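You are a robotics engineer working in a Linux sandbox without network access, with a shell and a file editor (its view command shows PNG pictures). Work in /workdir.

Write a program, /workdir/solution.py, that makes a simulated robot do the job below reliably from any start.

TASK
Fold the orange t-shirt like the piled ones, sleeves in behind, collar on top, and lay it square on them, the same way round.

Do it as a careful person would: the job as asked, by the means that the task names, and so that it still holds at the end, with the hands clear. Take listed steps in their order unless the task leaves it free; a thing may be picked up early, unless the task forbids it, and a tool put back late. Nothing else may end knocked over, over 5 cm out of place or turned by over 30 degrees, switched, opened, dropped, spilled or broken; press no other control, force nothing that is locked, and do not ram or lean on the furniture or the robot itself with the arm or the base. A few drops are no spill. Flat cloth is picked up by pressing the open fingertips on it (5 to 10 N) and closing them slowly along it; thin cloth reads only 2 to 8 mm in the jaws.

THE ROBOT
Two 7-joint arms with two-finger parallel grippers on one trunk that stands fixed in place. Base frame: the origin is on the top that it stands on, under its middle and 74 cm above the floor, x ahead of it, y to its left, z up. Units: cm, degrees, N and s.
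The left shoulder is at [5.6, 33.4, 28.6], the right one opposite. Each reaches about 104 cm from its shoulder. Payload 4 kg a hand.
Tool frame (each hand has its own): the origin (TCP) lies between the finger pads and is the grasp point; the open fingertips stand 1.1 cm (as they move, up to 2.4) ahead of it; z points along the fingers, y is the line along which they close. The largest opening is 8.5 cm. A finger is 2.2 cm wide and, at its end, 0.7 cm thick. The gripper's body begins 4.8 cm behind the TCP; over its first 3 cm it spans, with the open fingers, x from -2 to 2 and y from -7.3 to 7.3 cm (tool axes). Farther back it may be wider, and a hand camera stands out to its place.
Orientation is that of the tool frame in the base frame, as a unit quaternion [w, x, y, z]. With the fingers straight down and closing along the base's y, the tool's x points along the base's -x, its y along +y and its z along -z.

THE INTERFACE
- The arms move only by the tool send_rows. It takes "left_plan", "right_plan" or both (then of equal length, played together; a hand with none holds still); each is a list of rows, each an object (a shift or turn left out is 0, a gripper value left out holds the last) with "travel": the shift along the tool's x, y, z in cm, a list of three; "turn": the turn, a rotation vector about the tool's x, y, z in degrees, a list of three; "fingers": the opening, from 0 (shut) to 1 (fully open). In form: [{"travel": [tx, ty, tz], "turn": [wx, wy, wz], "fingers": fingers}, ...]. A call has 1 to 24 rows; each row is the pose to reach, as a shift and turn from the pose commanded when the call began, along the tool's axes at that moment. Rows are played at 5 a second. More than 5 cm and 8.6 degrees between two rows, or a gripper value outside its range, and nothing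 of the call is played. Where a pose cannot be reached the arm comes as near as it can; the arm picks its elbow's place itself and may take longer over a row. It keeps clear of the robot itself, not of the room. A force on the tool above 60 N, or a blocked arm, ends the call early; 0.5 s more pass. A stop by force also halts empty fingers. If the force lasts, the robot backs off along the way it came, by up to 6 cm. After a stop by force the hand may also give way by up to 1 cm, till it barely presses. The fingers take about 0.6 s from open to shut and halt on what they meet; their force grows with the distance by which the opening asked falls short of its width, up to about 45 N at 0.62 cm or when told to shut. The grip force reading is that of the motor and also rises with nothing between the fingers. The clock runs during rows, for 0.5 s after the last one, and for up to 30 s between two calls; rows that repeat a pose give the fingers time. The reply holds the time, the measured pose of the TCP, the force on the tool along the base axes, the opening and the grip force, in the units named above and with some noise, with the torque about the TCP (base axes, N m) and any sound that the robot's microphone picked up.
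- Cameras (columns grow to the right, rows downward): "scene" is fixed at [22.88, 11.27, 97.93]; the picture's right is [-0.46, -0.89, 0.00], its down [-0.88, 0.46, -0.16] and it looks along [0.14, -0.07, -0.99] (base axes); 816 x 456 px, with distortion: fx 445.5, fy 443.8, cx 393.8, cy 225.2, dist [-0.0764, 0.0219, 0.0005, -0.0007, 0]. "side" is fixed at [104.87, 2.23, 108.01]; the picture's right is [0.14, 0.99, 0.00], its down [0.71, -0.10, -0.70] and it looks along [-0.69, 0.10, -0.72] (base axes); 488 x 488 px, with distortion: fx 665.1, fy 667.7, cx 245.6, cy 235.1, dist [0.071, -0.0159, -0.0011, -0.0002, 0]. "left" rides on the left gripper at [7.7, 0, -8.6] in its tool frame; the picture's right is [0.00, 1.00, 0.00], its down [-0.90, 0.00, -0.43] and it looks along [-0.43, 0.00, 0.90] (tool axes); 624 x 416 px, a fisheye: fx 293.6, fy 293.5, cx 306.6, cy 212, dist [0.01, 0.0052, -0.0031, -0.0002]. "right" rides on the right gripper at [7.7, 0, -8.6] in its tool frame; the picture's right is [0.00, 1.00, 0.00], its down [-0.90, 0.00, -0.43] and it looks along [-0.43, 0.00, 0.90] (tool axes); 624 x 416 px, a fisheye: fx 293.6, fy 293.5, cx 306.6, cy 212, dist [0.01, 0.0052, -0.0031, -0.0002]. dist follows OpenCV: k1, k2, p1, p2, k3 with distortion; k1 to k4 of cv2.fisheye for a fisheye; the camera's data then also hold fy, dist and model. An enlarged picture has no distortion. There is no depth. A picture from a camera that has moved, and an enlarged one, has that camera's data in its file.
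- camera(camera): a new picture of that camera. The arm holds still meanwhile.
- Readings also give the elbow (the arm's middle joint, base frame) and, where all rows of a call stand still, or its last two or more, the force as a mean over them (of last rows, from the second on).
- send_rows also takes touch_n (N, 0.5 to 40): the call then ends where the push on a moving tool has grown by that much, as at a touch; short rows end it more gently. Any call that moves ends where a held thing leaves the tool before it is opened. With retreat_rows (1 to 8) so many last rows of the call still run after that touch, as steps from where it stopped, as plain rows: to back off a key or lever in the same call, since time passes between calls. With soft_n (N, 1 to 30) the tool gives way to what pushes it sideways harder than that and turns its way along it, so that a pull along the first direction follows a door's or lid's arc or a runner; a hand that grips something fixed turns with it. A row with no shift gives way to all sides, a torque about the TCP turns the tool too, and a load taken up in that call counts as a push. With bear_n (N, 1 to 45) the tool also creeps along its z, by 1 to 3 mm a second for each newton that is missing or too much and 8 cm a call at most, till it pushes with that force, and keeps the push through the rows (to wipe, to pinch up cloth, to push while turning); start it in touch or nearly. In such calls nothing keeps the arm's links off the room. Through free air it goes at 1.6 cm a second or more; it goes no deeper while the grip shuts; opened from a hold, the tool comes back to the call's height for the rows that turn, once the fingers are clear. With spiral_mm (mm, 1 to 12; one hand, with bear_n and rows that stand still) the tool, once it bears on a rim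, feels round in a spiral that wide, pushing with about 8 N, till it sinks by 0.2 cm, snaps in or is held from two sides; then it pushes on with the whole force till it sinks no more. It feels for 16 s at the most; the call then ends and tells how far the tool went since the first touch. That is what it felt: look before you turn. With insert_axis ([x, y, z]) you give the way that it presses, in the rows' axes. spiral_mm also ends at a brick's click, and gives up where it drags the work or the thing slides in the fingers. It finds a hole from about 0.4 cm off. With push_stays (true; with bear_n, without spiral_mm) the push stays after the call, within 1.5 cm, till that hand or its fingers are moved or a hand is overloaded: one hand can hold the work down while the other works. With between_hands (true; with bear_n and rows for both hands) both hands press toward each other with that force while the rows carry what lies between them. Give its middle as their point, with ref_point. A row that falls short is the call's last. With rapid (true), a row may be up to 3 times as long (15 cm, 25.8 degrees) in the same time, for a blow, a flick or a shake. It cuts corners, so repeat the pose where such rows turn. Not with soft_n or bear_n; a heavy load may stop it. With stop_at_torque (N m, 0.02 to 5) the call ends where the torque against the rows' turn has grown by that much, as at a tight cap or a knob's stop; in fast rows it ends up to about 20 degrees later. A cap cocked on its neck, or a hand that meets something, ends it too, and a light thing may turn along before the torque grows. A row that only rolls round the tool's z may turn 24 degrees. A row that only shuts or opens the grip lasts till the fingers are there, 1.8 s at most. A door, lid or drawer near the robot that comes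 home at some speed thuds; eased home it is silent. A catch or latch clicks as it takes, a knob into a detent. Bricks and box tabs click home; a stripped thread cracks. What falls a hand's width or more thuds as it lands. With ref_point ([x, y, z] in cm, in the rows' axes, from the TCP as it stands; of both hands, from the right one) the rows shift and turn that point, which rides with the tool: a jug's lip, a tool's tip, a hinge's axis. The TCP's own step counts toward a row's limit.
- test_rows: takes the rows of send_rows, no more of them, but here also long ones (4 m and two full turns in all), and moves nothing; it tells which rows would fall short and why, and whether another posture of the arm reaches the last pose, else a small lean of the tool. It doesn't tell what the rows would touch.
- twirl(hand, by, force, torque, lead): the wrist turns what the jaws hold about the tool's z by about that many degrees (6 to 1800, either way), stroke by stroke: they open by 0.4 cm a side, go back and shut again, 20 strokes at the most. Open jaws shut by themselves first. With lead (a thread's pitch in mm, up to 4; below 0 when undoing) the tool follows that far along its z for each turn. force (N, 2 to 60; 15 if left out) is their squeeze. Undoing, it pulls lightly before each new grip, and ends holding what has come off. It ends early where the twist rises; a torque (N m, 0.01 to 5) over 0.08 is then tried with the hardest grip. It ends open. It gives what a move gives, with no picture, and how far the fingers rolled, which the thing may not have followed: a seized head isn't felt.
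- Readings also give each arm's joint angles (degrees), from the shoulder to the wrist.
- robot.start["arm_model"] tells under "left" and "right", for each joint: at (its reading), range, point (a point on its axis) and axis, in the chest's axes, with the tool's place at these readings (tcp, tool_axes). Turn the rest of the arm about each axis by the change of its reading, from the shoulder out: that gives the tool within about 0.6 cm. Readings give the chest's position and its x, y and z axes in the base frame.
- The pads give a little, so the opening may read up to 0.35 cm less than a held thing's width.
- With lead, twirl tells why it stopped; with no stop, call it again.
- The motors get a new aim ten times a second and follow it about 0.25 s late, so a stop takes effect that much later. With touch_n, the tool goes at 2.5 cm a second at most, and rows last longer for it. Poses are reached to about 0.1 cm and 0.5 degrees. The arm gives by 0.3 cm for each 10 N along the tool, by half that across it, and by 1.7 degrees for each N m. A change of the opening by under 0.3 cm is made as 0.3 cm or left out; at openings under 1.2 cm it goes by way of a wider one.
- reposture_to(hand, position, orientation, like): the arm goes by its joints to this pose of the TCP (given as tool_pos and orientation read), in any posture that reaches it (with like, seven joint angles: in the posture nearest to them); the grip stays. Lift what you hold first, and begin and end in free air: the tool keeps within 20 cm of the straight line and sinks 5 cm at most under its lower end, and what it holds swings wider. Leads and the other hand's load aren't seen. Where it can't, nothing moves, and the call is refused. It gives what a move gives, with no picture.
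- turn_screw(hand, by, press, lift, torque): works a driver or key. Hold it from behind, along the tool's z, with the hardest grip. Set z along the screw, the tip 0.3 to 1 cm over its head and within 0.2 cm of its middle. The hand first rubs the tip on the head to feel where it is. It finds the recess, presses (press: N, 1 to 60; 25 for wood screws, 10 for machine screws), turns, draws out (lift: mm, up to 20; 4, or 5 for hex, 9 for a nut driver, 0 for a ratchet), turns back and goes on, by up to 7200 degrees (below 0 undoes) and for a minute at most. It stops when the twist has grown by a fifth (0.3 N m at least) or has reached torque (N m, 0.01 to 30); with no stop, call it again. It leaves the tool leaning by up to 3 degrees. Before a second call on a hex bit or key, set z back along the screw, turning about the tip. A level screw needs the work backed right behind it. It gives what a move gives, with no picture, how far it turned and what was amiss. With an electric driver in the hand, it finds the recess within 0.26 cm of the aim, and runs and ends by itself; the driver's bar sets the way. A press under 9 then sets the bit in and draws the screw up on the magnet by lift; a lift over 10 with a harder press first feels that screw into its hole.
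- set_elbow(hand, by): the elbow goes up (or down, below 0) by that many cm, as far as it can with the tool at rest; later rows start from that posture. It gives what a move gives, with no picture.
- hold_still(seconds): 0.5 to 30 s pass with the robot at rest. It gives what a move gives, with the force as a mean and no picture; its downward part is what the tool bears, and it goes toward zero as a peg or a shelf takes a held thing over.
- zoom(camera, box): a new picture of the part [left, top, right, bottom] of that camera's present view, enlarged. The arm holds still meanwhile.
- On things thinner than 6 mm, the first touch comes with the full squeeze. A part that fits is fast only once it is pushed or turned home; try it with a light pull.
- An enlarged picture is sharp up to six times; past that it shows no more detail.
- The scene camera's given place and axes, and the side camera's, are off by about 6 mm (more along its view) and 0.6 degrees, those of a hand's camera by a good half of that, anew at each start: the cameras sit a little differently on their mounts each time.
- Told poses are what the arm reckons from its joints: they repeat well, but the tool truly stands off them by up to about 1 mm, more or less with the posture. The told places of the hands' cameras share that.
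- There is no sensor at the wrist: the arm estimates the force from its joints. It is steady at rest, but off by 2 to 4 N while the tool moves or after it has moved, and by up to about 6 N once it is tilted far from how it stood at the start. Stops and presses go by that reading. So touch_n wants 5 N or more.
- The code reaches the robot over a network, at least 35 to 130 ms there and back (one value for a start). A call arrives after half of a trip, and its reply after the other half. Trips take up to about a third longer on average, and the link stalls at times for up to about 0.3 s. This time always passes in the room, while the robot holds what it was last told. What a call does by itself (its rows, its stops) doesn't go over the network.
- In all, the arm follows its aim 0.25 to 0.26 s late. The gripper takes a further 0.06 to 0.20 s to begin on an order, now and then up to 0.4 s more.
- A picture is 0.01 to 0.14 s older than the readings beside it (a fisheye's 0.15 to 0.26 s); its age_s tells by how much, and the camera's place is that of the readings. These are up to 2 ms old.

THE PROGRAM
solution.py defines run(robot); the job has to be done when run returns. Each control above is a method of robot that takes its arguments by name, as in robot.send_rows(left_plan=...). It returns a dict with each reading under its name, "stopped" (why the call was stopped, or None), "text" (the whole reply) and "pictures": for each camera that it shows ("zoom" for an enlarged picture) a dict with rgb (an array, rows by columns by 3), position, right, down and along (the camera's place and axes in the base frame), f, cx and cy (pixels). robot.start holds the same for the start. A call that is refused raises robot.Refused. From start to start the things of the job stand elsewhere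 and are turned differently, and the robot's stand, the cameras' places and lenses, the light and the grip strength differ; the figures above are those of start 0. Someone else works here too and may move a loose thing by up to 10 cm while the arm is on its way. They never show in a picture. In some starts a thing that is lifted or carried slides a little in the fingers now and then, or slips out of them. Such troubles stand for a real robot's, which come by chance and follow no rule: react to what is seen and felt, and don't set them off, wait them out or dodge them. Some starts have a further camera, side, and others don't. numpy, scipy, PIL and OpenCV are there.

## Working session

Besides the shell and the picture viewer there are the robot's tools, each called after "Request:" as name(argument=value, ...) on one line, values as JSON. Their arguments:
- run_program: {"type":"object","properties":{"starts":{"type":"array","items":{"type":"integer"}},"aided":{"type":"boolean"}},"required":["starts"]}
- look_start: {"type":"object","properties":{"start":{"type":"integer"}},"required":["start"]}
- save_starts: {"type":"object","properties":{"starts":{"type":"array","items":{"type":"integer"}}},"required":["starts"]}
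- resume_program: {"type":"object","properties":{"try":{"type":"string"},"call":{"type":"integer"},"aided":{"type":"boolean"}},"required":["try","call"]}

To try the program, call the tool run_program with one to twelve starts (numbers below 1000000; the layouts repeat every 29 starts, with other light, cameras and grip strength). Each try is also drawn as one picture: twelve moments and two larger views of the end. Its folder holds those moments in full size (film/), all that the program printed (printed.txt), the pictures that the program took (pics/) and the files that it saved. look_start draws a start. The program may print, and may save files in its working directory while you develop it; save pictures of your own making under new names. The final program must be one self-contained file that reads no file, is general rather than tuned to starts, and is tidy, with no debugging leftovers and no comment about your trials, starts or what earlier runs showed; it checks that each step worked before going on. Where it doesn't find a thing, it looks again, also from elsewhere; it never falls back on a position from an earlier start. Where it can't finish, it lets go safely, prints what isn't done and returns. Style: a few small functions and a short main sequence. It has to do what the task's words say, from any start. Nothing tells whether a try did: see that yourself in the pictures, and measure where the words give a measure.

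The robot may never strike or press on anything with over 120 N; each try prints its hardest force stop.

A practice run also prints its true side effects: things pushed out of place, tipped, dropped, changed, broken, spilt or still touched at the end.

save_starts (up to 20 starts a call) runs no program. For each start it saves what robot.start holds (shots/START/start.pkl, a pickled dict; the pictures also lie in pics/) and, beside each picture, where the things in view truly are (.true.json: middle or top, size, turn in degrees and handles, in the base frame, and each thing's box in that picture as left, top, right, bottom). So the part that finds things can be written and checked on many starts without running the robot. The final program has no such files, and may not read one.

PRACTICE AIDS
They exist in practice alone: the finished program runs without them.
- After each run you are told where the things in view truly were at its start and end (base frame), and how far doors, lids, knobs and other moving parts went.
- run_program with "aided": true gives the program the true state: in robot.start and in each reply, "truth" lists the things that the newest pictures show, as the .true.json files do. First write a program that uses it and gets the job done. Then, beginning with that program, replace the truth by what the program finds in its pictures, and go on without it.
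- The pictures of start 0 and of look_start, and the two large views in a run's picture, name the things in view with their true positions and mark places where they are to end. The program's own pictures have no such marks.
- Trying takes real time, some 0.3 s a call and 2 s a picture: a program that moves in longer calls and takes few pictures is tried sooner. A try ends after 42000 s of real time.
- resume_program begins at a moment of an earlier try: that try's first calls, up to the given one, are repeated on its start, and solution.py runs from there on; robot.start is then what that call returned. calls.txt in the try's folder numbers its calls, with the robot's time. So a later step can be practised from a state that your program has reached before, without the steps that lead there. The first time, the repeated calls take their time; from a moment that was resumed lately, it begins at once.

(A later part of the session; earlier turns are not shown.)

```bash
cd /workdir; cat src/d_job.py
```

```text
# ---------------------------------------------------------------- places

SURVEY = (43 + 26j, 43 - 26j)
HANGING = 4  # the stop of a route at which the cloth hangs ready to be laid
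STRIP = 9.2  # half the width of the folded shirt
FLAT = trace([*UPPER_EDGE[0][3:], HEM, np.conj(HEM), *mirrored(UPPER_EDGE)[0][:-3]], 6)


class Scene:
    """The table and the pile as last seen."""

    def __init__(self, pictures):
        top, self.foreign = find_table(pictures)
        self.edge, self.pile = depth_in(top), None
        self.clear = self.clearance()

    def clearance(self):
        taken = self.foreign | (np.abs(MAP[..., None] - FOOTINGS) < 6).any(2)
        return -depth_in(taken | self.on_pile(MAP))

    def on_pile(self, places, margin=0.5):
        if not self.pile:
            return np.zeros(np.shape(places), bool)
        return (np.abs(xy(self.pile.frame.local(places))) < np.array(self.pile[1:]) / 2 + margin).all(-1)

    def note_pile(self, picture):
        """Take the pile's place from a picture; tell if it shows that, or shows the pile where it was."""
        view = read_view(picture, PILE_TOP - 1.2)
        pile = find_pile(view)
        if pile:
            self.pile = pile
            self.clear = self.clearance()
        return bool(pile) or area(view.blue) > 250 and self.on_pile(MAP[view.blue], 1).mean() > 0.97

    def sites(self):
        """All the frames worth trying on the table, in a column."""
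        spots = MAP[::10, ::10][(self.edge[::10, ::10] > 0) & (self.clear[::10, ::10] > 0)]
        spots = spots[(spots.real > 8) & (np.abs(spots) < 70)]
        return Frame(*(grid.reshape(-1, 1) for grid in np.meshgrid(spots, heading(np.arange(0, 360, 10)))))

    def crowding(self, places):
        """How badly cloth at each row of places would hang over the edge or lie against something."""
        costs = (over(1 - lookup(self.edge, places)) / 3) ** 2 + (over(2.5 - lookup(self.clear, places)) / 2) ** 2
        return costs.sum(-1)

    def straying(self, places, height):
        """How badly a hand at these places would leave the free part of the table."""
        off = over(4 - lookup(self.edge, places))
        if np.ndim(height) or height >= LOW:
            return (np.minimum(off, over(np.abs(places) - 55)) / 2) ** 2
        return ((off + over(5 - lookup(self.clear, places)) + over(np.abs(places) - 58) / 2) / 2) ** 2

    def effort(self, left, right, height=0):
        """How awkward it is to have the hands at each row of places."""
        return (pair_cost(left, right, height) + self.straying(left, height) + self.straying(right, height)).sum(-1)


def choose_site(sites, costs, planner, tries=3):
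    """The best of a few promising sites once the ways there are planned: the cost, the site and the ways."""
    results = []
    for _ in range(tries):
        k = np.argmin(costs)
        if results and costs[k] + 1.5 > min(result[0] for result in results):
            break
        site = Frame(sites.origin[k, 0], sites.ahead[k, 0])
        cost, ways = planner(site)
        results.append((cost + costs[k], site, ways))
        alike = (np.abs(sites.origin - site.origin) < 9) & (np.abs(sites.ahead - site.ahead) < 0.4)
        costs = np.where(alike[:, 0], np.inf, costs)
    return cheapest(results)


def cheapest(results):
    return min(results, key=lambda result: result[0])


def laying_stops(length, drag, floor=0, end=1.0):
    """Distances along a site and heights by which hanging cloth of that length is laid down on it."""
    shares = np.array([0.96, 0.72, 0.48, 0.24])
    along = np.r_[-length - drag - 2, -(length + drag) * shares, -2, 0]
    return along, floor + np.r_[length + 3, length * shares + 0.5, end + 2.5, end]


def route(hold, toward, site, stops, turn):
    """Places, angles and heights from a hold, up over the cloth that lies toward that side, to the stops at a site."""
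    along, heights = stops
    peeled, shares = hold.origin + toward * heights[0] / 4, np.array([0, 1 / 3, 2 / 3])
    places = np.r_[hold.origin, peeled + shares * (site.world(along[0]) - peeled), site.world(along)]
    angles = bearing(hold.ahead) + turn * np.r_[0, shares, np.ones(len(along))]
    return places, angles, np.r_[0, 0.7 * heights[0], heights[0] + 3, heights[0] + 3, heights]


def solo_ways(hold, toward, site, stops, twist=0, yaw=0):
    """The two ways for one hand to carry cloth by a hold, turning it either way round."""
    turn = wrap(bearing(site.ahead / hold.ahead) + twist)
    routes = [route(hold, toward, site, stops, turn + more) for more in (0, -360 * np.sign(turn))]
    return [make_pose(places, heights, angles + yaw) for places, angles, heights in routes]


def pair_ways(hold, toward, site, stops, left, widening=1):
    """Ways for two hands that carry cloth by the places left and -left of a hold, without crossing."""
    start, end = (wrap(bearing(frame.ahead * left / 1j)) for frame in (hold, site))
    places, angles, heights = route(hold, toward, site, stops, end - start)
    left = left * np.where(np.arange(len(places)) > HANGING, widening, 1)
    return {hand: make_pose(places + sign * left * heading(angles), heights, angles + 90)
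            for hand, sign in zip(HANDS, (1, -1))}


def carrying_cost(scene, sites, stops, left):
    along, heights = (values[[0, 2, 3, 4]] for values in stops)
    return (0.7 * scene.effort(sites.world(along + left), sites.world(along - left), heights)
            + scene.effort(sites.world(left), sites.world(-left)))


def folding_cost(scene, sites):
    """How awkward it would be to fold a shirt that lies face down at these sites, and to pile it."""
    cost, piling = scene.crowding(sites.world(np.r_[FLAT, -44 + 10j, -44, -44 - 10j])), []
    for side in (1j, -1j):
        cuffs, hems = sites.world(-14 + side * np.array([21, -3])), sites.world(-39 + side * np.array([12.5, 6]))
        cost += np.minimum(scene.effort(cuffs, hems), scene.effort(hems, cuffs))
        lefts, rights = (sites.world(np.array([-3, -22]) + 7 * across) for across in (side, -side))
        on_pile = pair_cost(*(scene.pile.frame.world(np.array([-8, 8]) + 7 * across) for across in (-side, side)))
        piling.append(scene.effort(lefts, rights) + on_pile.sum())
    return cost + np.minimum(*piling)


# ---------------------------------------------------------------- looking

def look_pose(hand, place, height=46):
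    outward = unit(place - BASE[hand])
    distance = np.clip(abs(place - BASE[hand]) - 5, 16, 55)
    return make_pose(BASE[hand] + distance * outward, height, bearing(outward), min(distance - 14, 12) * outward)


def look_at(rig, place, height=46):
    """A picture of a place from the nearer free hand."""
    hand, *others = sorted(set(HANDS) - rig.holding, key=lambda hand: abs(place - BASE[hand]))
    rig.travel({hand: look_pose(hand, place, height), **{other: rest_pose(other) for other in others}}, 8.5)
    return rig.picture(hand)


def survey(rig):
    """Raise both hands and take stock of the table: the scene, and roughly where the shirt lies."""
    for hand, place in zip(HANDS, SURVEY):
        rig.settle(hand, look_pose(hand, place, 48))
    pictures = [rig.picture(hand) for hand in HANDS]
    shirt, blue = (max(masks, key=area) for masks in zip(*((view.shirt, view.blue) for view in map(read_view, pictures))))
    scene = Scene(pictures)
    look_for_pile(rig, scene, MAP[blue].mean() if blue.any() else 30)
    return scene, MAP[shirt].mean() if shirt.any() else 30


def look_for_pile(rig, scene, guess):
    for place in (guess, guess + 8j, guess - 8j, *SURVEY):
        if scene.note_pile(look_at(rig, place)):
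            return scene.pile
    raise Setback("the pile is not in full view")


def look_for_shirt(rig, guess, height=0.4):
    """A view of the whole shirt, looked for at a guess first."""
    for place in (guess, *SURVEY, 25, 20 + 55j, 20 - 55j):
        for looks_left in (2, 1, 0):
            view = read_view(look_at(rig, place), height)
            if area(view.shirt) < 100:
                break
            if not looks_left or area(morph(view.shirt, cv2.MORPH_DILATE, 1) & ~view.seen) < 4:
                return view
            place = MAP[view.shirt].mean()
    raise Setback("the shirt is nowhere to be seen")


def check_unmoved(rig, hand, shirt, place):
    view = read_view(rig.picture(hand))
    near = view.seen & (np.abs(MAP - place) < 7)
    if area(near & (view.shirt != shirt)) > 0.25 * area(near):
        raise Setback("the shirt has been moved")


# ---------------------------------------------------------------- handling

GAPE = 3.5  # the opening of the fingers as they are set on the cloth


def pinch(rig, scene, ways, shirt, outward=0, thickness=0.4):
    """Take hold where the low ways begin. The finger on the inner side stays put, so the cloth does too."""
    grips = {hand: way[0] for hand, way in ways.items() if way[0, 2] < LOW}
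    shifts, landings = {}, {}
    for hand, grip in grips.items():
        axis, floor = heading(grip[3] + 90), PILE_TOP * scene.on_pile(place_of(grip), 1)
        shifts[hand] = make_pose(axis * (outward / axis).real * GAPE / 2, 0, 0)
        landings[hand] = raised(grip + shifts[hand], floor + 1.1 * np.sin(np.radians(np.hypot(*grip[4:]))))
    rig.travel({hand: raised(landings[hand], HOVER) if hand in grips else way[0] for hand, way in ways.items()}, GAPE)
    for hand, grip in grips.items():
        check_unmoved(rig, hand, shirt, place_of(grip))
    rig.move({hand: [raised(pose, thickness + 0.9)] for hand, pose in landings.items()})
    press_and_close(rig, landings, shifts)
    rig.holding.update(grips)


def press_and_close(rig, landings, shifts):
    for hand, pose in landings.items():
        rig.move({hand: [raised(pose, -1)]}, touch_n=6)
    openings = np.r_[np.linspace(GAPE, 1.3, 4)[1:], 0]
    shares = np.array([1 / 4, 1 / 2, 0.85, 0.85])[:, None]
    rig.move({hand: rig.pose(hand) - shares * shifts[hand] for hand in landings}, openings)


def carry(rig, ways, first=1, last=None, step=4.4):
    """Lead the hands through that part of their ways with the cloth held."""
    arrived = rig.move({hand: way[first:last] for hand, way in ways.items()}, step=step)
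    if not all(map(rig.holds, rig.holding)):
        raise Setback("the shirt is not in the fingers")
    if not arrived:
        raise Setback("a hand was held up")


def let_go(rig, onward=0):
    """Open the hands, stroke the pinched edge flat along that way, and lift them."""
    poses = {hand: rig.pose(hand) for hand in rig.holding}
    rig.holding.clear()
    stroke = make_pose(np.array([0, 0.5, 1, 1]) * onward, [0, 0.2, 0.8, HOVER], 0)
    rig.glide({hand: pose + stroke for hand, pose in poses.items()}, 2.5)


def put_down(rig, scene):
    """Lower whatever is still held on a free part of the table, and let go."""
    if rig.holding:
        middle = np.mean([place_of(rig.pose(hand)) for hand in rig.holding])
        room = np.minimum(np.minimum(scene.edge, scene.clear), 18) - np.abs(MAP - middle) / 4 - over(20 - MAP.real)
        shift = MAP.flat[room.argmax()] - middle
        if any(map(rig.holds, rig.holding)):
            rig.glide({hand: make_pose(place_of(pose) + shift, [max(pose[2], 20), LOW], pose[3])
                      for hand, pose in ((hand, rig.pose(hand)) for hand in rig.holding)})
        let_go(rig)


# ---------------------------------------------------------------- spreading

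CORNER_INSET, CORNER_DRAG, FACE_UP, TRAIL_TWIST = 2.0, 6, 5, 20


def outermost(scene, shirt, score):
    """The frame at the point of the outline with the best score, among those that fingers can be set on."""
    ring = outline(shirt)
    hindrance = 4 * over(1 - lookup(scene.edge, ring)) + 2 * over(1.5 - lookup(scene.clear, ring))
    return corner_at(shirt, ring[np.argmax(score(ring) - hindrance)])


def broad_corner(scene, shirt):
    middle, rounded = MAP[shirt].mean(), depth_in(morph(shirt, cv2.MORPH_OPEN, 3))
    return outermost(scene, shirt, lambda ring: np.abs(ring - middle) + 0.8 * lookup(rounded, ring))


def next_corner(scene, shirt, held, rounds):
    """A corner to try: after a round that failed, the far end of that round or else one that was not held."""
    if not held:
        return broad_corner(scene, shirt)
    if rounds % 3:
        return outermost(scene, shirt, lambda ring: np.abs(ring - held[0]) - np.abs(ring - held[1]) / 2)
    return outermost(scene, shirt, lambda ring: np.abs(ring - MAP[shirt].mean()) - sum(over(12 - np.abs(ring - at)) for at in held))


def draw_out(rig, scene, shirt, corner):
    """Lift the shirt by a corner and trail it along the table; give the frame of that corner."""
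    hold, sites, stops = Frame(corner.world(-CORNER_INSET), corner.ahead), scene.sites(), laying_stops(42, CORNER_DRAG)
    ends = [sites.origin, sites.world(-39)][::-1 if scene.pile.frame.ahead.real < 0 else 1]
    costs = scene.effort(*ends) + scene.crowding(sites.world(np.add.outer([-8j, 8j], [-12, -22, -32, -41]).ravel()))
    stop_places, results = sites.world(stops[0][::2]), []
    for hand in HANDS:
        def planner(site):
            ways = solo_ways(hold, -hold.ahead, site, stops, -TRAIL_TWIST)
            return cheapest([plan_ways({hand: way}, (0, -15, 15)) for way in ways])

        carrying = reach_cost(hand, stop_places, stops[1][::2]) + scene.straying(stop_places, stops[1][::2])
        results.append(choose_site(sites, costs + carrying.sum(1) + reach_cost(hand, hold.origin), planner))
    _, site, ways = cheapest(results)
    pinch(rig, scene, ways, shirt)
    carry(rig, ways, 1, HANGING + 1)
    carry(rig, ways, HANGING + 1)
    let_go(rig)
    return site


def stretch(rig, ways):
    """Draw the hands apart till the hanging cloth is taut, and fit the rest of their ways to that width."""
    outward = {hand: make_pose(unit(place_of(ways[hand][-1] - ways[OTHER[hand]][-1])), 0, 0) for hand in HANDS}
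    reach = (52 - abs(place_of(rig.pose("left") - rig.pose("right")))) / 2
    rig.move({hand: [rig.pose(hand) + reach * outward[hand]] for hand in HANDS}, touch_n=5)
    return {hand: way + (dot(rig.pose(hand) - way[-1], outward[hand]) - 0.5) * outward[hand] for hand, way in ways.items()}


def open_out(rig, scene, trail):
    """Take both ends of the trailed shirt, hang it taut and lay it down; give its place and the places held."""
    shirt = look_for_shirt(rig, trail.world(-20)).shirt
    near = outermost(scene, shirt, lambda ring: trail.local(ring).real - np.abs(trail.local(ring).imag) / 4)
    far = outermost(scene, shirt, lambda ring: np.abs(ring - near.origin))
    span = near.world(-CORNER_INSET) - far.world(-CORNER_INSET)
    sites, stops, results = scene.sites(), laying_stops(32, 3), []
    for nearward, leftward in itertools.product((1j, -1j), repeat=2):
        hold, left = Frame(far.world(-CORNER_INSET) + span / 2, unit(span) / nearward), leftward * abs(span) / 2
        corners = dict(zip(HANDS, (near, far) if nearward == leftward else (far, near)))

        def planner(site):
            ways = pair_ways(hold, 0, site, stops, left, 46 / abs(span))
            for hand, corner in corners.items():
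                ways[hand][0, 3] += np.clip(wrap(bearing((corner.ahead / span) ** 2)) / 2, -45, 45)
            return plan_ways(ways, (0, -20, 20))

        shoulders = [sites.world(-8 + 22 * nearward), sites.world(-23 + 8 * nearward)][::round((nearward / leftward).real)]
        cloth = np.array([0, -13, -26, -16, -22, -8]) + nearward * np.array([0, -13, -6, 22, 10, 26])
        costs = carrying_cost(scene, sites, stops, 23 * leftward) + scene.effort(*shoulders) + scene.crowding(sites.world(cloth))
        costs += sum(over(np.abs(sites.world(-13) - base) - 58)[:, 0] / 6 for base in BASE.values()) ** 2
        costs += np.abs(sites.ahead - hold.ahead)[:, 0] ** 2 / 2 + FACE_UP * (nearward.imag < 0)
        if pair_cost(hold.world(left), hold.world(-left)) < pair_cost(hold.world(-left), hold.world(left)) + 3:
            results.append(choose_site(sites, costs, planner))
    _, site, ways = cheapest(results)
    pinch(rig, scene, ways, shirt)
    carry(rig, ways, 1, HANGING + 1)
    ways = stretch(rig, ways)
    carry(rig, ways, HANGING + 1)
    let_go(rig, 2 * site.ahead)
    return site.world(-13), [place_of(way[-1]) for way in sorted(ways.values(), key=lambda way: abs(place_of(way[0]) - near.origin))]


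SHOULDER_GRIP = 12.5


def edge_grips(shirt, frame, across, deeper=0):
    """A hold for two hands, that far across a frame and just inside the cloth's edge ahead; and its left place."""
    local = frame.local(MAP[morph(shirt, cv2.MORPH_OPEN, 1)])
    left, right = (frame.world(local[np.argmax(local.real - 4 * np.abs(local.imag - side))] - GAPE - deeper)
                   for side in (across, -across))
    return Frame((left + right) / 2, unit(left - right) / 1j), 1j * abs(left - right) / 2


def spread(rig, scene, view, frame, by_shoulders):
    """Lift the shirt by the end that the frame points to, and lay it face down where it can be folded."""
    hold, across = edge_grips(view.shirt, frame, SHOULDER_GRIP if by_shoulders else 13.3)
    outward, length, neck = hold.ahead, 35 if by_shoulders else 38, 7
    if area(view.printed) > 4:
        hold = Frame(hold.origin, -outward)
    sites, stops, results = scene.sites(), laying_stops(length, 3), []
    flats = Frame(sites.world(neck), sites.ahead) if by_shoulders else Frame(sites.world(-length), -sites.ahead)
    folding = folding_cost(scene, flats)
    for left in (across, -across):
        costs = folding + carrying_cost(scene, sites, stops, left) + pair_cost(hold.world(left), hold.world(-left))
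        results.append(choose_site(sites, costs, lambda site: plan_ways(pair_ways(hold, -outward, site, stops, left))))
    _, site, ways = cheapest(results)
    pinch(rig, scene, ways, view.shirt, outward)
    carry(rig, ways, 1, HANGING + 1)
    carry(rig, ways, HANGING + 1)
    let_go(rig, 4 * site.ahead)
    return site.world(-14)


def lay_flat(rig, scene, place):
    """Get the shirt to lie flat on its face at a good site; give its frame, at the neck."""
    held, rounds, spreads = [], 0, 0
    for _ in range(9):
        view = look_for_shirt(rig, place)
        whole, misfit = match(view.shirt, SKIRT + YOKE)
        (upper, upper_misfit), (skirt, skirt_misfit) = (
            min((match(view.shirt, edges) for edges in kinds), key=lambda fit: fit[1])
            for kinds in ((UPPER_EDGE, mirrored(UPPER_EDGE)), (SKIRT,)))
        if misfit < 0.9:
            extra = folding_cost(scene, Frame(*np.reshape(whole, (2, 1, 1))))[0] - folding_cost(scene, scene.sites()).min()
            if area(view.printed) < 4 and extra < 10 + 10 * spreads:
                return whole
            place, spreads = spread(rig, scene, view, whole, True), spreads + 1
        elif upper_misfit < 0.65:
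            place, spreads = spread(rig, scene, view, upper, True), spreads + 1
        elif skirt_misfit < 0.75:
            by_shoulders = skirt.local(MAP[view.shirt]).real.max() > -5
            place = spread(rig, scene, view, skirt if by_shoulders else Frame(skirt.origin, -skirt.ahead), by_shoulders)
        else:
            trail = draw_out(rig, scene, view.shirt, next_corner(scene, view.shirt, held, rounds))
            (place, held), rounds = open_out(rig, scene, trail), rounds + 1
    raise Setback("the shirt would not lie flat")


# ---------------------------------------------------------------- folding

def fold_over(rig, scene, shirt, hinge, grips, thickness=0.4, end=1.4):
    """Turn the cloth at the grips over a line through the hinge, toward the way that the hinge points."""
    angles = np.radians([0, 45, 90, 135, 180])
    ways = []
    for grip in hinge.local(np.array(grips)):
        radius = max(-grip.real, 1.5)
        heights = (0.8 * radius + 0.5) * np.sin(angles) + end * angles / np.pi
        ways.append(make_pose(hinge.world(grip + radius * (1 - np.cos(angles))), heights, bearing(hinge.ahead) + 90))
    _, ways = cheapest([plan_ways(dict(zip(order, ways))) for order in (HANDS, HANDS[::-1])])
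    pinch(rig, scene, ways, shirt, -hinge.ahead, thickness)
    carry(rig, ways, step=3)
    let_go(rig, 4.5 * hinge.ahead)


def fold_side(rig, scene, frame, side):
    """Fold one side in, sleeve and all, till nothing of it stands out; give the shirt's frame."""
    edges = [NECKLINE, [HEM.real + 6j, HEM.real - 6j]]
    for folds in range(2):
        shirt = look_for_shirt(rig, frame.world(-20)).shirt
        frame, misfit = match(shirt, edges, frame) if folds else (frame, 0)
        local = frame.local(MAP[shirt & (scene.edge > 1)])
        grips = []
        for part in (local[local.real > -26], local[np.abs(local.real + 39) < 1.2]):
            tip = part[side * part.imag > (side * part.imag).max() - 1.5].mean() if len(part) else 0
            if side * tip.imag + 0.6 > STRIP + (1.5, 2)[folds > 0]:
                grips.append(frame.world(tip - 1j * side * (GAPE - 0.9)))
        if not grips:
            return frame
        fold_over(rig, scene, shirt, Frame(frame.world(1j * side * STRIP), -1j * side * frame.ahead), grips)
    return frame


def transfer(rig, scene, shirt, hold, across, outward, site, stops, thickness):
    plans = [plan_ways(pair_ways(hold, -outward, site, stops, left)) for left in (across, -across)] if FINISH != 6 else [
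        plan_ways({hand: way}, (0,)) for hand in HANDS for way in solo_ways(hold, -outward, site, stops, 0, 90)]
    _, ways = cheapest(plans)
    pinch(rig, scene, ways, shirt, outward, thickness)
    carry(rig, ways, 1, 5)
    carry(rig, ways, 5, step=2.5)


FINISH, SIDE_GRIP = 1, 6.8


def pile_up(rig, scene, frame):
    """Halve the strip, collar on top, and lay it on the pile."""
    shirt = look_for_shirt(rig, frame.world(-20), 0.8).shirt
    strip = box_round(shirt, frame.ahead)
    top = strip.length / 2
    if FINISH == 1:
        hold, across = edge_grips(shirt, strip.frame, SIDE_GRIP)
        pile = look_for_pile(rig, scene, scene.pile.frame.origin).frame
        inset = top - strip.frame.local(hold.origin).real
        length, last = strip.length - inset, 11.2 - inset
        hem = length - (last + 11.2) - 1.5 - 11.2
        stops = (-np.array([hem + 2.5, hem + 0.5, -11.5, -8, 2, last]),
                 PILE_TOP + np.array([length + 3, length - 1.5, last + 12, last + 11, 13, 2.4]))
        transfer(rig, scene, shirt, hold, across, hold.ahead, Frame(pile.origin, -pile.ahead), stops, 0.8)
        let_go(rig, 4 * pile.ahead)
        return
    sign, line = (1, top - 22.2) if FINISH != 5 else (-1, top - 21.2)
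    end = Frame(strip.frame.origin, sign * frame.ahead)
    hold, across = edge_grips(shirt, Frame(strip.frame.origin, sign * strip.frame.ahead), SIDE_GRIP)
    fold_over(rig, scene, shirt, Frame(strip.frame.world(line), -sign * strip.frame.ahead),
              [hold.world(across), hold.world(-across)], 0.8, 2.2)
    shirt = look_for_shirt(rig, end.world(-10), 1.2).shirt
    packet = box_round(shirt, frame.ahead)
    hold, across = edge_grips(shirt, packet.frame, SIDE_GRIP, 0.5 * (FINISH == 5))
    pile = look_for_pile(rig, scene, scene.pile.frame.origin).frame
    last = packet.frame.local(hold.origin).real
    along, heights = laying_stops(last + packet.length / 2, 1, PILE_TOP, 1.5)
    stops = (sign * (along + last), heights)
    transfer(rig, scene, shirt, hold, across, hold.ahead, Frame(pile.origin, -pile.ahead), stops, 1.6)
    let_go(rig, -4 * sign * pile.ahead)


def misplacement(rig, scene):
    """How far the edges of the shirt lie from those of the pile, in cm."""
    pile = scene.pile
    local = xy(pile.frame.local(outline(look_for_shirt(rig, pile.frame.origin, PILE_TOP + 1).shirt)))
    return np.abs(np.r_[local.max(0), -local.min(0)] - np.tile(pile[1:], 2) / 2).max()


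def run(robot):
    rig = Rig(robot)
    scene, place = survey(rig)
    for _ in range(4):
        try:
            frame = lay_flat(rig, scene, place)
            for side in (1, -1):
                frame = fold_side(rig, scene, frame, side)
            pile_up(rig, scene, frame)
            print("off by %.1f" % misplacement(rig, scene))
            return
        except Setback as setback:
            print(setback)
            put_down(rig, scene)
```

```bash
cd /workdir; cat dev/world.py; cat dev/bench.py; cat tmp/b2.py; cat tmp/b3.py
```

```text
"""Cloth + two kinematic hands."""
import numpy as np,cv2
from scipy.spatial.transform import Rotation as Rot
from cloth import Cloth,xy,HALF
HANDS=('left','right'); DT=.0125
class Hand:
    def __init__(s,p,R,w=8.5): s.set(p,R); s.w=s.wg=w; s.pins=None; s.grab=None; s.layers=0
    def set(s,p,R): s.goal=np.c_[R.as_matrix(),p]; s.mid=s.goal.copy(); s.M=s.goal.copy()
    @property
    def tip(s): return s.M[:,3]+2.4*s.M[:,2]
class World:
    def __init__(s,layers='top',seed=0,**k):
        s.c=Cloth(**k); s.h={h:Hand(np.array([30,y,45.]),Rot.from_euler('x',180,degrees=True)) for h,y in zip(HANDS,(40,-40))}; s.pile=None; s.top=None; s.layers=layers; s.still=0; s.t=0; s.active=0; s.tension={}; s.wall=None; s.rng=np.random.default_rng(seed)
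        s.posts=[(np.array([x,y,10.]),np.eye(3),np.array([0,0,10.]),np.zeros(3),r,.4,True) for x,y,r in ((6,33,4.7),(6,-33,4.7),(0,0,4.5))]; s.onpile=0
    def ground(s,p):
        z=complex(*p[:2])
        if s.pile is not None:
            q=(z-s.pile[0])/s.pile[1]
            if abs(q.real)<11.4 and abs(q.imag)<9.4: return 4.2
        return 0.
    def floor(s,x):
        if s.top is None: return .1
        d=s.top(x[:,0]+1j*x[:,1]); return .1-np.where(d<0,-d*np.minimum(-d*3,8),0)
    def catch(s,H):
        c=s.c; M=H.M; tip=H.tip; G=[]; n=0; ys=np.linspace(-H.w/2-.25,H.w/2+.25,11)
        for a in (-.8,.8):
            cols=[[q for q in c.hits(tip+a*M[:,0]+y*M[:,1]) if q[2]>tip[2]-1.3 and q[2]<tip[2]+4] for y in ys]; runs=[]
            for j,col in enumerate(cols):
                for rank,(k,w,z) in enumerate(col):
                    uv=(c.uv[c.T[k]]*w).sum(); r=[r for r in runs if r[-1][0]==j-1 and abs(r[-1][3]-uv)<1.5*(ys[1]-ys[0])+.15]
                    r[0].append((j,k,w,uv,rank)) if r else runs.append([(j,k,w,uv,rank)])
            runs=[r for r in runs if (r[-1][0]-r[0][0])*(ys[1]-ys[0])>.7]; bare=not cols[0] or not cols[-1]
            if s.layers=='top' and not bare: runs=[r for r in runs if np.mean([q[4]==0 for q in r])>.4]
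            n=max(n,len(runs))
            for r in runs:
                L=ys[r[-1][0]]-ys[r[0][0]]; lift=np.mean([q[4] for q in r])
                for q,y,up in ((r[0],-.25,0),(r[len(r)//2],0,max(L/2-.3-.35*lift,.2)),(r[-1],.25,0)):
                    p=(c.x[c.T[q[1]]]*q[2][:,None]).sum(0); G.append((c.T[q[1]],q[2],(p-tip)@M[:,:3],[a,y,-up],q[3]))
        H.layers=n
        if G: H.grab=[np.array(a) for a in zip(*G)]+[H.w]
    def target(s,H):
        i,w,a,b,uv,w0=H.grab; f=np.clip(1-(H.w-.4)/(w0-.4),0,1); q=a+(b-a)*[f,f,np.sqrt(1-(1-f)**2)]; return H.tip+q@H.M[:,:3].T
    def fingers(s,H): return [H.M[:,3]+H.M[:,2]*(2.4-1.3*(H.w/8.5)**2-2.45)+H.M[:,1]*sg*(max(H.w,.6)/2+.35) for sg in (-1,1)]
    def tick(s):
        c=s.c; pins=[]; boxes=list(s.posts); busy=False
        if s.pile is not None: o,a=s.pile; boxes.append((np.r_[xy(o),1.6],np.array([[a.real,a.imag,0],[-a.imag,a.real,0],[0,0,1]]),np.array([10.5,8.5,1.7]),np.zeros(3),1.,c.p['MUS'],False))
        if s.wall: boxes.append((np.array([s.wall+2,0,30.]),np.eye(3),np.array([0,90,40.]),np.zeros(3),2.,.4,True))
        for h,H in s.h.items():
            if H.grab and H.wg>H.w+.2: H.grab=None
            if H.wg<H.w-.05 and not H.grab and H.w>.9 and H.tip[2]<s.ground(H.tip)+5 and getattr(H,'pressed',False): s.catch(H); H.pressed=False
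            a=H.grab and s.target(H); fa=s.fingers(H)
            k=1-np.exp(-DT/.07); H.mid+=k*(H.goal-H.mid); H.M+=k*(H.mid-H.M); H.w+=np.clip(H.wg-H.w,-DT*(5 if H.grab else 14),DT*14)
            if H.grab: pins.append((H.grab[0],H.grab[1],a,s.target(H))); busy=True
            else:
                for p,q in zip(fa,s.fingers(H)):
                    if q[2]-p[2]<.04 or H.tip[2]<s.ground(H.tip)+2.5: boxes.append((p,H.M[:,:3].T,np.array([.7,0,2.05]),q-p,.45,c.p['MUF'],False))
                busy|=H.tip[2]<c.x[:,2].max()+.3 and np.abs(c.x[:,:2]-H.tip[:2]).max(1).min()<5 and (np.abs(H.goal-H.M).max()>.02 or H.w!=H.wg)
        s.still=0 if busy or np.abs(c.v).max()>2.5 else s.still+DT; s.t+=DT
        if s.still<.4:
            s.active+=DT; c.step(DT,[np.concatenate(a) for a in zip(*pins)] if pins else None,boxes,s.floor); n=0
            for h,H in s.h.items():
                if H.grab: m=len(H.grab[0]); s.tension[h]=np.hypot(*c.e['PF'][n:n+m,:2].sum(0))*c.m.mean()/c.m.sum()/DT/c.p['DT']/981; n+=m
        else: c.v[:]=0
    def wait(s,T):
        for _ in range(round(T/DT)): s.tick()
    def rest_z(s,H):
        "height of the shut tip when the fingers touch"
        z=[]
        for sg in (-1,1):
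            p=H.tip+sg*H.M[:,1]*(H.w/2+.35); g=s.ground(p); n=len([q for q in s.c.hits(p) if q[2]>g-.5]); z.append(g+.05+(n>0)*.15+.36*max(n-1,0))
        return max(z)+1.1*abs(H.M[2,0])-1.3*(H.w/8.5)**2
    def play(s,rows,touch=False,tail=.6):
        "rows: [{hand:(p,R,w or None)}]; tell if stopped"
        for row in rows:
            A={h:s.h[h].goal.copy() for h in row}; B={h:np.c_[R.as_matrix(),p] for h,(p,R,w) in row.items()}
            T=max(.2,max(np.linalg.norm(A[h][:,3]-B[h][:,3]) for h in row)/2.5*touch); n=round(T/DT)
            for h,(p,R,w) in row.items():
                if w is not None: s.h[h].wg=w
            for k in range(1,n+1):
                for h in row: s.h[h].goal=A[h]+(B[h]-A[h])*k/n
                s.tick()
                if touch:
                    stop=False
                    for h in row:
                        H=s.h[h]
                        if H.grab: stop|=s.tension[h]>TAUT
                        elif k%4==0 or k==n:
                            z=s.rest_z(H); t=H.goal[2,3]+2.4*H.goal[2,2]
                            if t<z: H.goal[2,3]+=z-t; stop=H.pressed=True
                    if stop: s.wait(tail); return True
        s.wait(tail); return False
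    def extras(s):
        ex=[]
        if s.pile is not None: ex.append((np.c_[xy(s.pile[0]+s.pile[1]*np.array([-11.4-9.4j,-11.4+9.4j,9.5+9.4j,11.4+5.3j,9.7+2j,9.7-2j,11.4-5.3j,9.5-9.4j])),np.full(8,4.2)],(50,100,170)))
        for H in s.h.values():
            for p in s.fingers(H): ex.append((np.array([p+2.4*H.M[:,2],p-2.4*H.M[:,2]]),(0,0,0)))
        return ex
    def picture(s,**k): return s.c.picture(extra=s.extras(),**k)
    def at(s,z): k,w=s.c.locate(z); return (s.c.x[s.c.T[k]]*w[:,None]).sum(0)
TAUT=5.
def locate(c,z):
    U=c.uv[c.T]; cr=lambda a,b:(a.conj()*b).imag; A=cr(U[:,1]-U[:,0],U[:,2]-U[:,0]); b1=cr(z-U[:,0],U[:,2]-U[:,0])/A; b2=cr(U[:,1]-U[:,0],z-U[:,0])/A; W=np.c_[1-b1-b2,b1,b2]; k=W.min(1).argmax(); return k,W[k]
Cloth.locate=locate
import os; os.environ['OMP_NUM_THREADS']='1'
import sys,time; sys.path.insert(0,'/workdir/dev')
from world import *; from sheet import sheet; from multiprocessing import Pool
cv2.setNumThreads(1)
heading=lambda d:np.exp(1j*np.radians(d)); bearing=lambda z:np.degrees(np.angle(z))
def P(place,height,yaw,lean=0): return np.stack(np.broadcast_arrays(np.real(place),np.imag(place),height,yaw,np.real(lean),np.imag(lean)),-1).astype(float)
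def turned(p): return Rot.from_rotvec([p[5],-p[4],0],degrees=True)*Rot.from_euler('xz',[180,p[3]],degrees=True)
CL=[dict(B=7),dict(B=13),dict(B=22),dict(B=10,h=1.9),dict(B=8,h=2.55,kind='grid'),dict(B=14,h=2.0,kind='grid',MUS=.4,MUT=.9)]
class Bench(World):
    def __init__(s,**k): super().__init__(**k); s.p={}; s.film=[]
    def put(s,poses,w):
        for h in HANDS:
            p=poses.get(h,P(99,60,0)); R=turned(p); s.h[h].set(p[:3]-R.apply([0,0,2.4]),R); s.h[h].w=s.h[h].wg=w; s.p[h]=p.copy()
    def go(s,ways,w=None,step=4.4,touch=False,tail=.6):
        ways={h:np.vstack([s.p[h],way]) for h,way in ways.items()}; legs=np.abs(np.diff(list(ways.values()),axis=1))
        cnt=np.ceil(np.maximum(np.linalg.norm(legs[...,:3],axis=2)/step,(np.linalg.norm(legs[...,4:],axis=2)+legs[...,3])/8.2).max(0)+1e-6).astype(int)
        ts=np.concatenate([k+np.arange(1,c+1)/c for k,c in enumerate(cnt)]); ws=np.repeat(np.broadcast_to(np.array(w,object),cnt.shape),cnt); rows=[]
        for t,w in zip(ts,ws):
            row={}
            for h,way in ways.items(): p=np.array([np.interp(t,np.arange(len(way)),c) for c in way.T]); R=turned(p); row[h]=(p[:3]-R.apply([0,0,2.4]),R,w)
            rows.append(row)
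        r=s.play(rows,touch,tail)
        for h,way in ways.items(): s.p[h]=way[-1].copy(); g=s.h[h].goal; s.p[h][:3]=g[:,3]+2.4*g[:,2]
        return r
    def pinch(s,grips,gape=3,shift=0):
        "grips: {hand: pose at z=0 where the shut fingers end}; shift: where the open hand starts from"
        sh={h:P(shift[h] if isinstance(shift,dict) else shift,0,0) for h in grips}
        s.put({h:g+sh[h]+P(0,s.ground(g)+6,0) for h,g in grips.items()},gape); s.go({h:[s.p[h]-P(0,3,0)] for h in grips},tail=0)
        s.go({h:[s.p[h]-P(0,.01,0)] for h in grips},tail=0)
        for h in grips: s.go({h:[s.p[h]-P(0,4.5,0)]},touch=True,tail=.25)
        s.go({h:s.p[h]-np.array([.33,.66,1,1])[:,None]*sh[h] for h in grips},[gape*.7,gape*.4,.4,0],tail=.3)
    def shot(s,**k): s.film.append(s.picture(**k))
    def heights(s,S=4,half=30,centre=None):
        c=s.c; o=(c.x.max(0)+c.x.min(0))/2 if centre is None else np.r_[xy(centre),0]; N=2*half*S; m,uv,n,front,pos=c.draw(np.c_[N/2-S*(c.x[:,1]-o[1]),N/2-S*(c.x[:,0]-o[0]),c.x[:,2]],N,N); return uv,n,front,pos
def table(f,variants,cloths=CL,out='/workdir/tmp/a.png',w=None,fmt=str):
    jobs=[(v,k) for v in variants for k in cloths]
    with Pool(2) as p: R=p.starmap(f,jobs,1)
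    n=len(cloths)
    for j,v in enumerate(variants): print(j,v,' | '.join(fmt(r[0]) for r in R[j*n:j*n+n]))
    m=len(R[0][1])
    if m: cv2.imwrite(out,sheet([R[j*n+i][1][q] for j in range(len(variants)) for q in range(m) for i in range(n)],n,w,[j if i==0 else '' for j in range(len(variants)) for q in range(m) for i in range(n)]))
import sys; sys.path.insert(0,'/workdir/dev')
from bench import *
def tuck(b,sg,v,second):
    y0=v.get('y0',9.3); gape=v.get('gape',3); out=1j*sg; ins=v.get('ins',2)
    pts=[b.at(-1.9-ins+1j*sg*y0),b.at(-41.5+ins+1j*sg*y0)]; g=[complex(*p[:2]) for p in pts]
    U,H=v.get('U',14),v.get('H',16); drag=v.get('drag2',0) if second else v.get('drag',1); end=v.get('end',1.2)
    u=np.array([0,.3*U,U,*v.get('mid',[.5*U]),-drag]); z=np.array([0,.65*H,H,*v.get('midz',[.5*H]),end])
    ways={h:P(p-out*u,z,0) for h,p in zip(HANDS,g)}
    b.pinch({h:w[0] for h,w in ways.items()},gape,0)
    b.go({h:w[1:3] for h,w in ways.items()},tail=v.get('tail',.6))
    if v.get('film'): b.shot(S=5,half=24,tilt=60,azim=150)
    b.go({h:w[3:] for h,w in ways.items()},step=v.get('step',3))
    sw=v.get('sweep',2.5); dz=v.get('dz',[0,.2,.8])
    b.go({h:b.p[h]+P(out*sw*np.array([0,.5,1,1]),[*dz,8],0) for h in HANDS},v.get('open',2.5)); b.wait(.5)
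def under(b,**k):
    x=b.c.x.copy(); x[:,2]=x[:,2].max()-x[:,2]; x[:,1]*=-1; return b.c.picture(x=x,**k)
def f(v,k):
    b=Bench(**k); b.c.flat(0,1,True); b.posts=[]
    for sg in (1,-1): tuck(b,sg,v,sg<0)
    uv,n,front,pos=b.heights(); b.shot(S=5,half=24); b.film.append(under(b,S=5,half=24))
    return '%.1f %.1f w%.0f'%(pos[:,2].max(),pos[:,2].mean(),np.ptp(pos[:,1])),[i[:,45:-45].transpose(1,0,2) for i in b.film]
if __name__=='__main__':
    table(f,eval(sys.argv[1]))
import sys,pickle,os; sys.path.insert(0,'/workdir/dev'); sys.path.insert(0,'/workdir/tmp')
from bench import *
from b2 import tuck,under
def strip(k,v0={}):
    fn='/workdir/tmp/strip_%s.pkl'%''.join(c for c in str(k)+str(v0) if c.isalnum()); b=Bench(**k); b.posts=[]
    if os.path.exists(fn): b.c.x[:]=pickle.load(open(fn,'rb'))
    else:
        b.c.flat(0,1,True)
        for sg in (1,-1): tuck(b,sg,v0,sg<0)
        pickle.dump(b.c.x.copy(),open(fn,'wb'))
    return b
def score(b):
    uv,n,front,pos=b.heights(); q=(pos[:,0]+1j*pos[:,1]-b.pile[0])/b.pile[1]
    e=np.array([q.real.max()-11.45,-q.real.min()-11.45,q.imag.max()-9.45,-q.imag.min()-9.45])
    top=front&(uv.real>-24)&(np.abs(uv.imag)<14); lo,hi=np.percentile(q.imag[top],[1,99]); st=max(lo-q.imag.min(),q.imag.max()-hi)
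    return 'z%.1f L%.0f W%.0f s%.1f e%.1f'%(pos[:,2].max()-4.2,np.ptp(q.real),hi-lo,st,np.abs(e).max())
def f(v,k):
    b=strip(k,v.get('v0',dict(y0=8.4))); b.layers=v.get('layers','all'); turn=v.get('turn',90); A=heading(turn); O=-20+45j; b.pile=(O,A)
    xm=v.get('xm',-23.3); w=v.get('w',6.3); gape=v.get('gape',3); top=b.c.x[:,0].max(); mid=(b.c.x[:,1].max()+b.c.x[:,1].min())/2
    g=top+xm+1j*mid; L=-xm; drag=v.get('drag',1); end=v.get('end',2.4); last=v.get('last',-10.6)
    hang=L+v.get('clear',2)
    al=np.array([last+L+drag,last+L+drag,*[last+s*(L+drag) for s in v.get('ss',[.5])],last]); zs=4.2+np.array([hang,L-1,*[end+s*(L-1-end) for s in v.get('sz',[.5])],end])
    pl=np.r_[g,g+v.get('peel',0),O+A*al]; z=np.r_[0,hang+4.2,zs]; ang=np.r_[0,0,np.full(len(al),turn)]
    air=np.r_[0,np.ones(len(pl)-2),v.get('keep',0)]
    ways={h:P(pl+sg*1j*heading(ang)*(w+air*v.get('widen',0)),z,ang+90+sg*air*v.get('twist',0),-sg*1j*heading(ang)*(air*v.get('roll',0)+v.get('roll0',0))-heading(ang)*v.get('pitch',0)*np.r_[0,0,np.linspace(0,1,len(al))]) for h,sg in zip(HANDS,(1,-1))}
    b.pinch({h:w_[0] for h,w_ in ways.items()},gape,0)
    b.go({h:w_[1:3] for h,w_ in ways.items()},tail=v.get('tail',1))
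    if v.get('film'): b.shot(S=5,half=18,tilt=75,azim=turn+v['film'])
    b.go({h:w_[3:] for h,w_ in ways.items()},step=v.get('step',2.5))
    sw=v.get('sweep',0); dz=v.get('dz',[0,.2,.8])
    b.go({h:b.p[h]+P(-A*sw*np.array([0,.5,1,1]),[*dz,8],0) for h in HANDS},v.get('open',3.5)); b.wait(.5)
    b.shot(S=6,half=15,centre=O,azim=turn)
    if v.get('under'): b.film.append(under(b,S=6,half=15,azim=-turn))
    return score(b),b.film
if __name__=='__main__':
    table(f,eval(sys.argv[1]))
```

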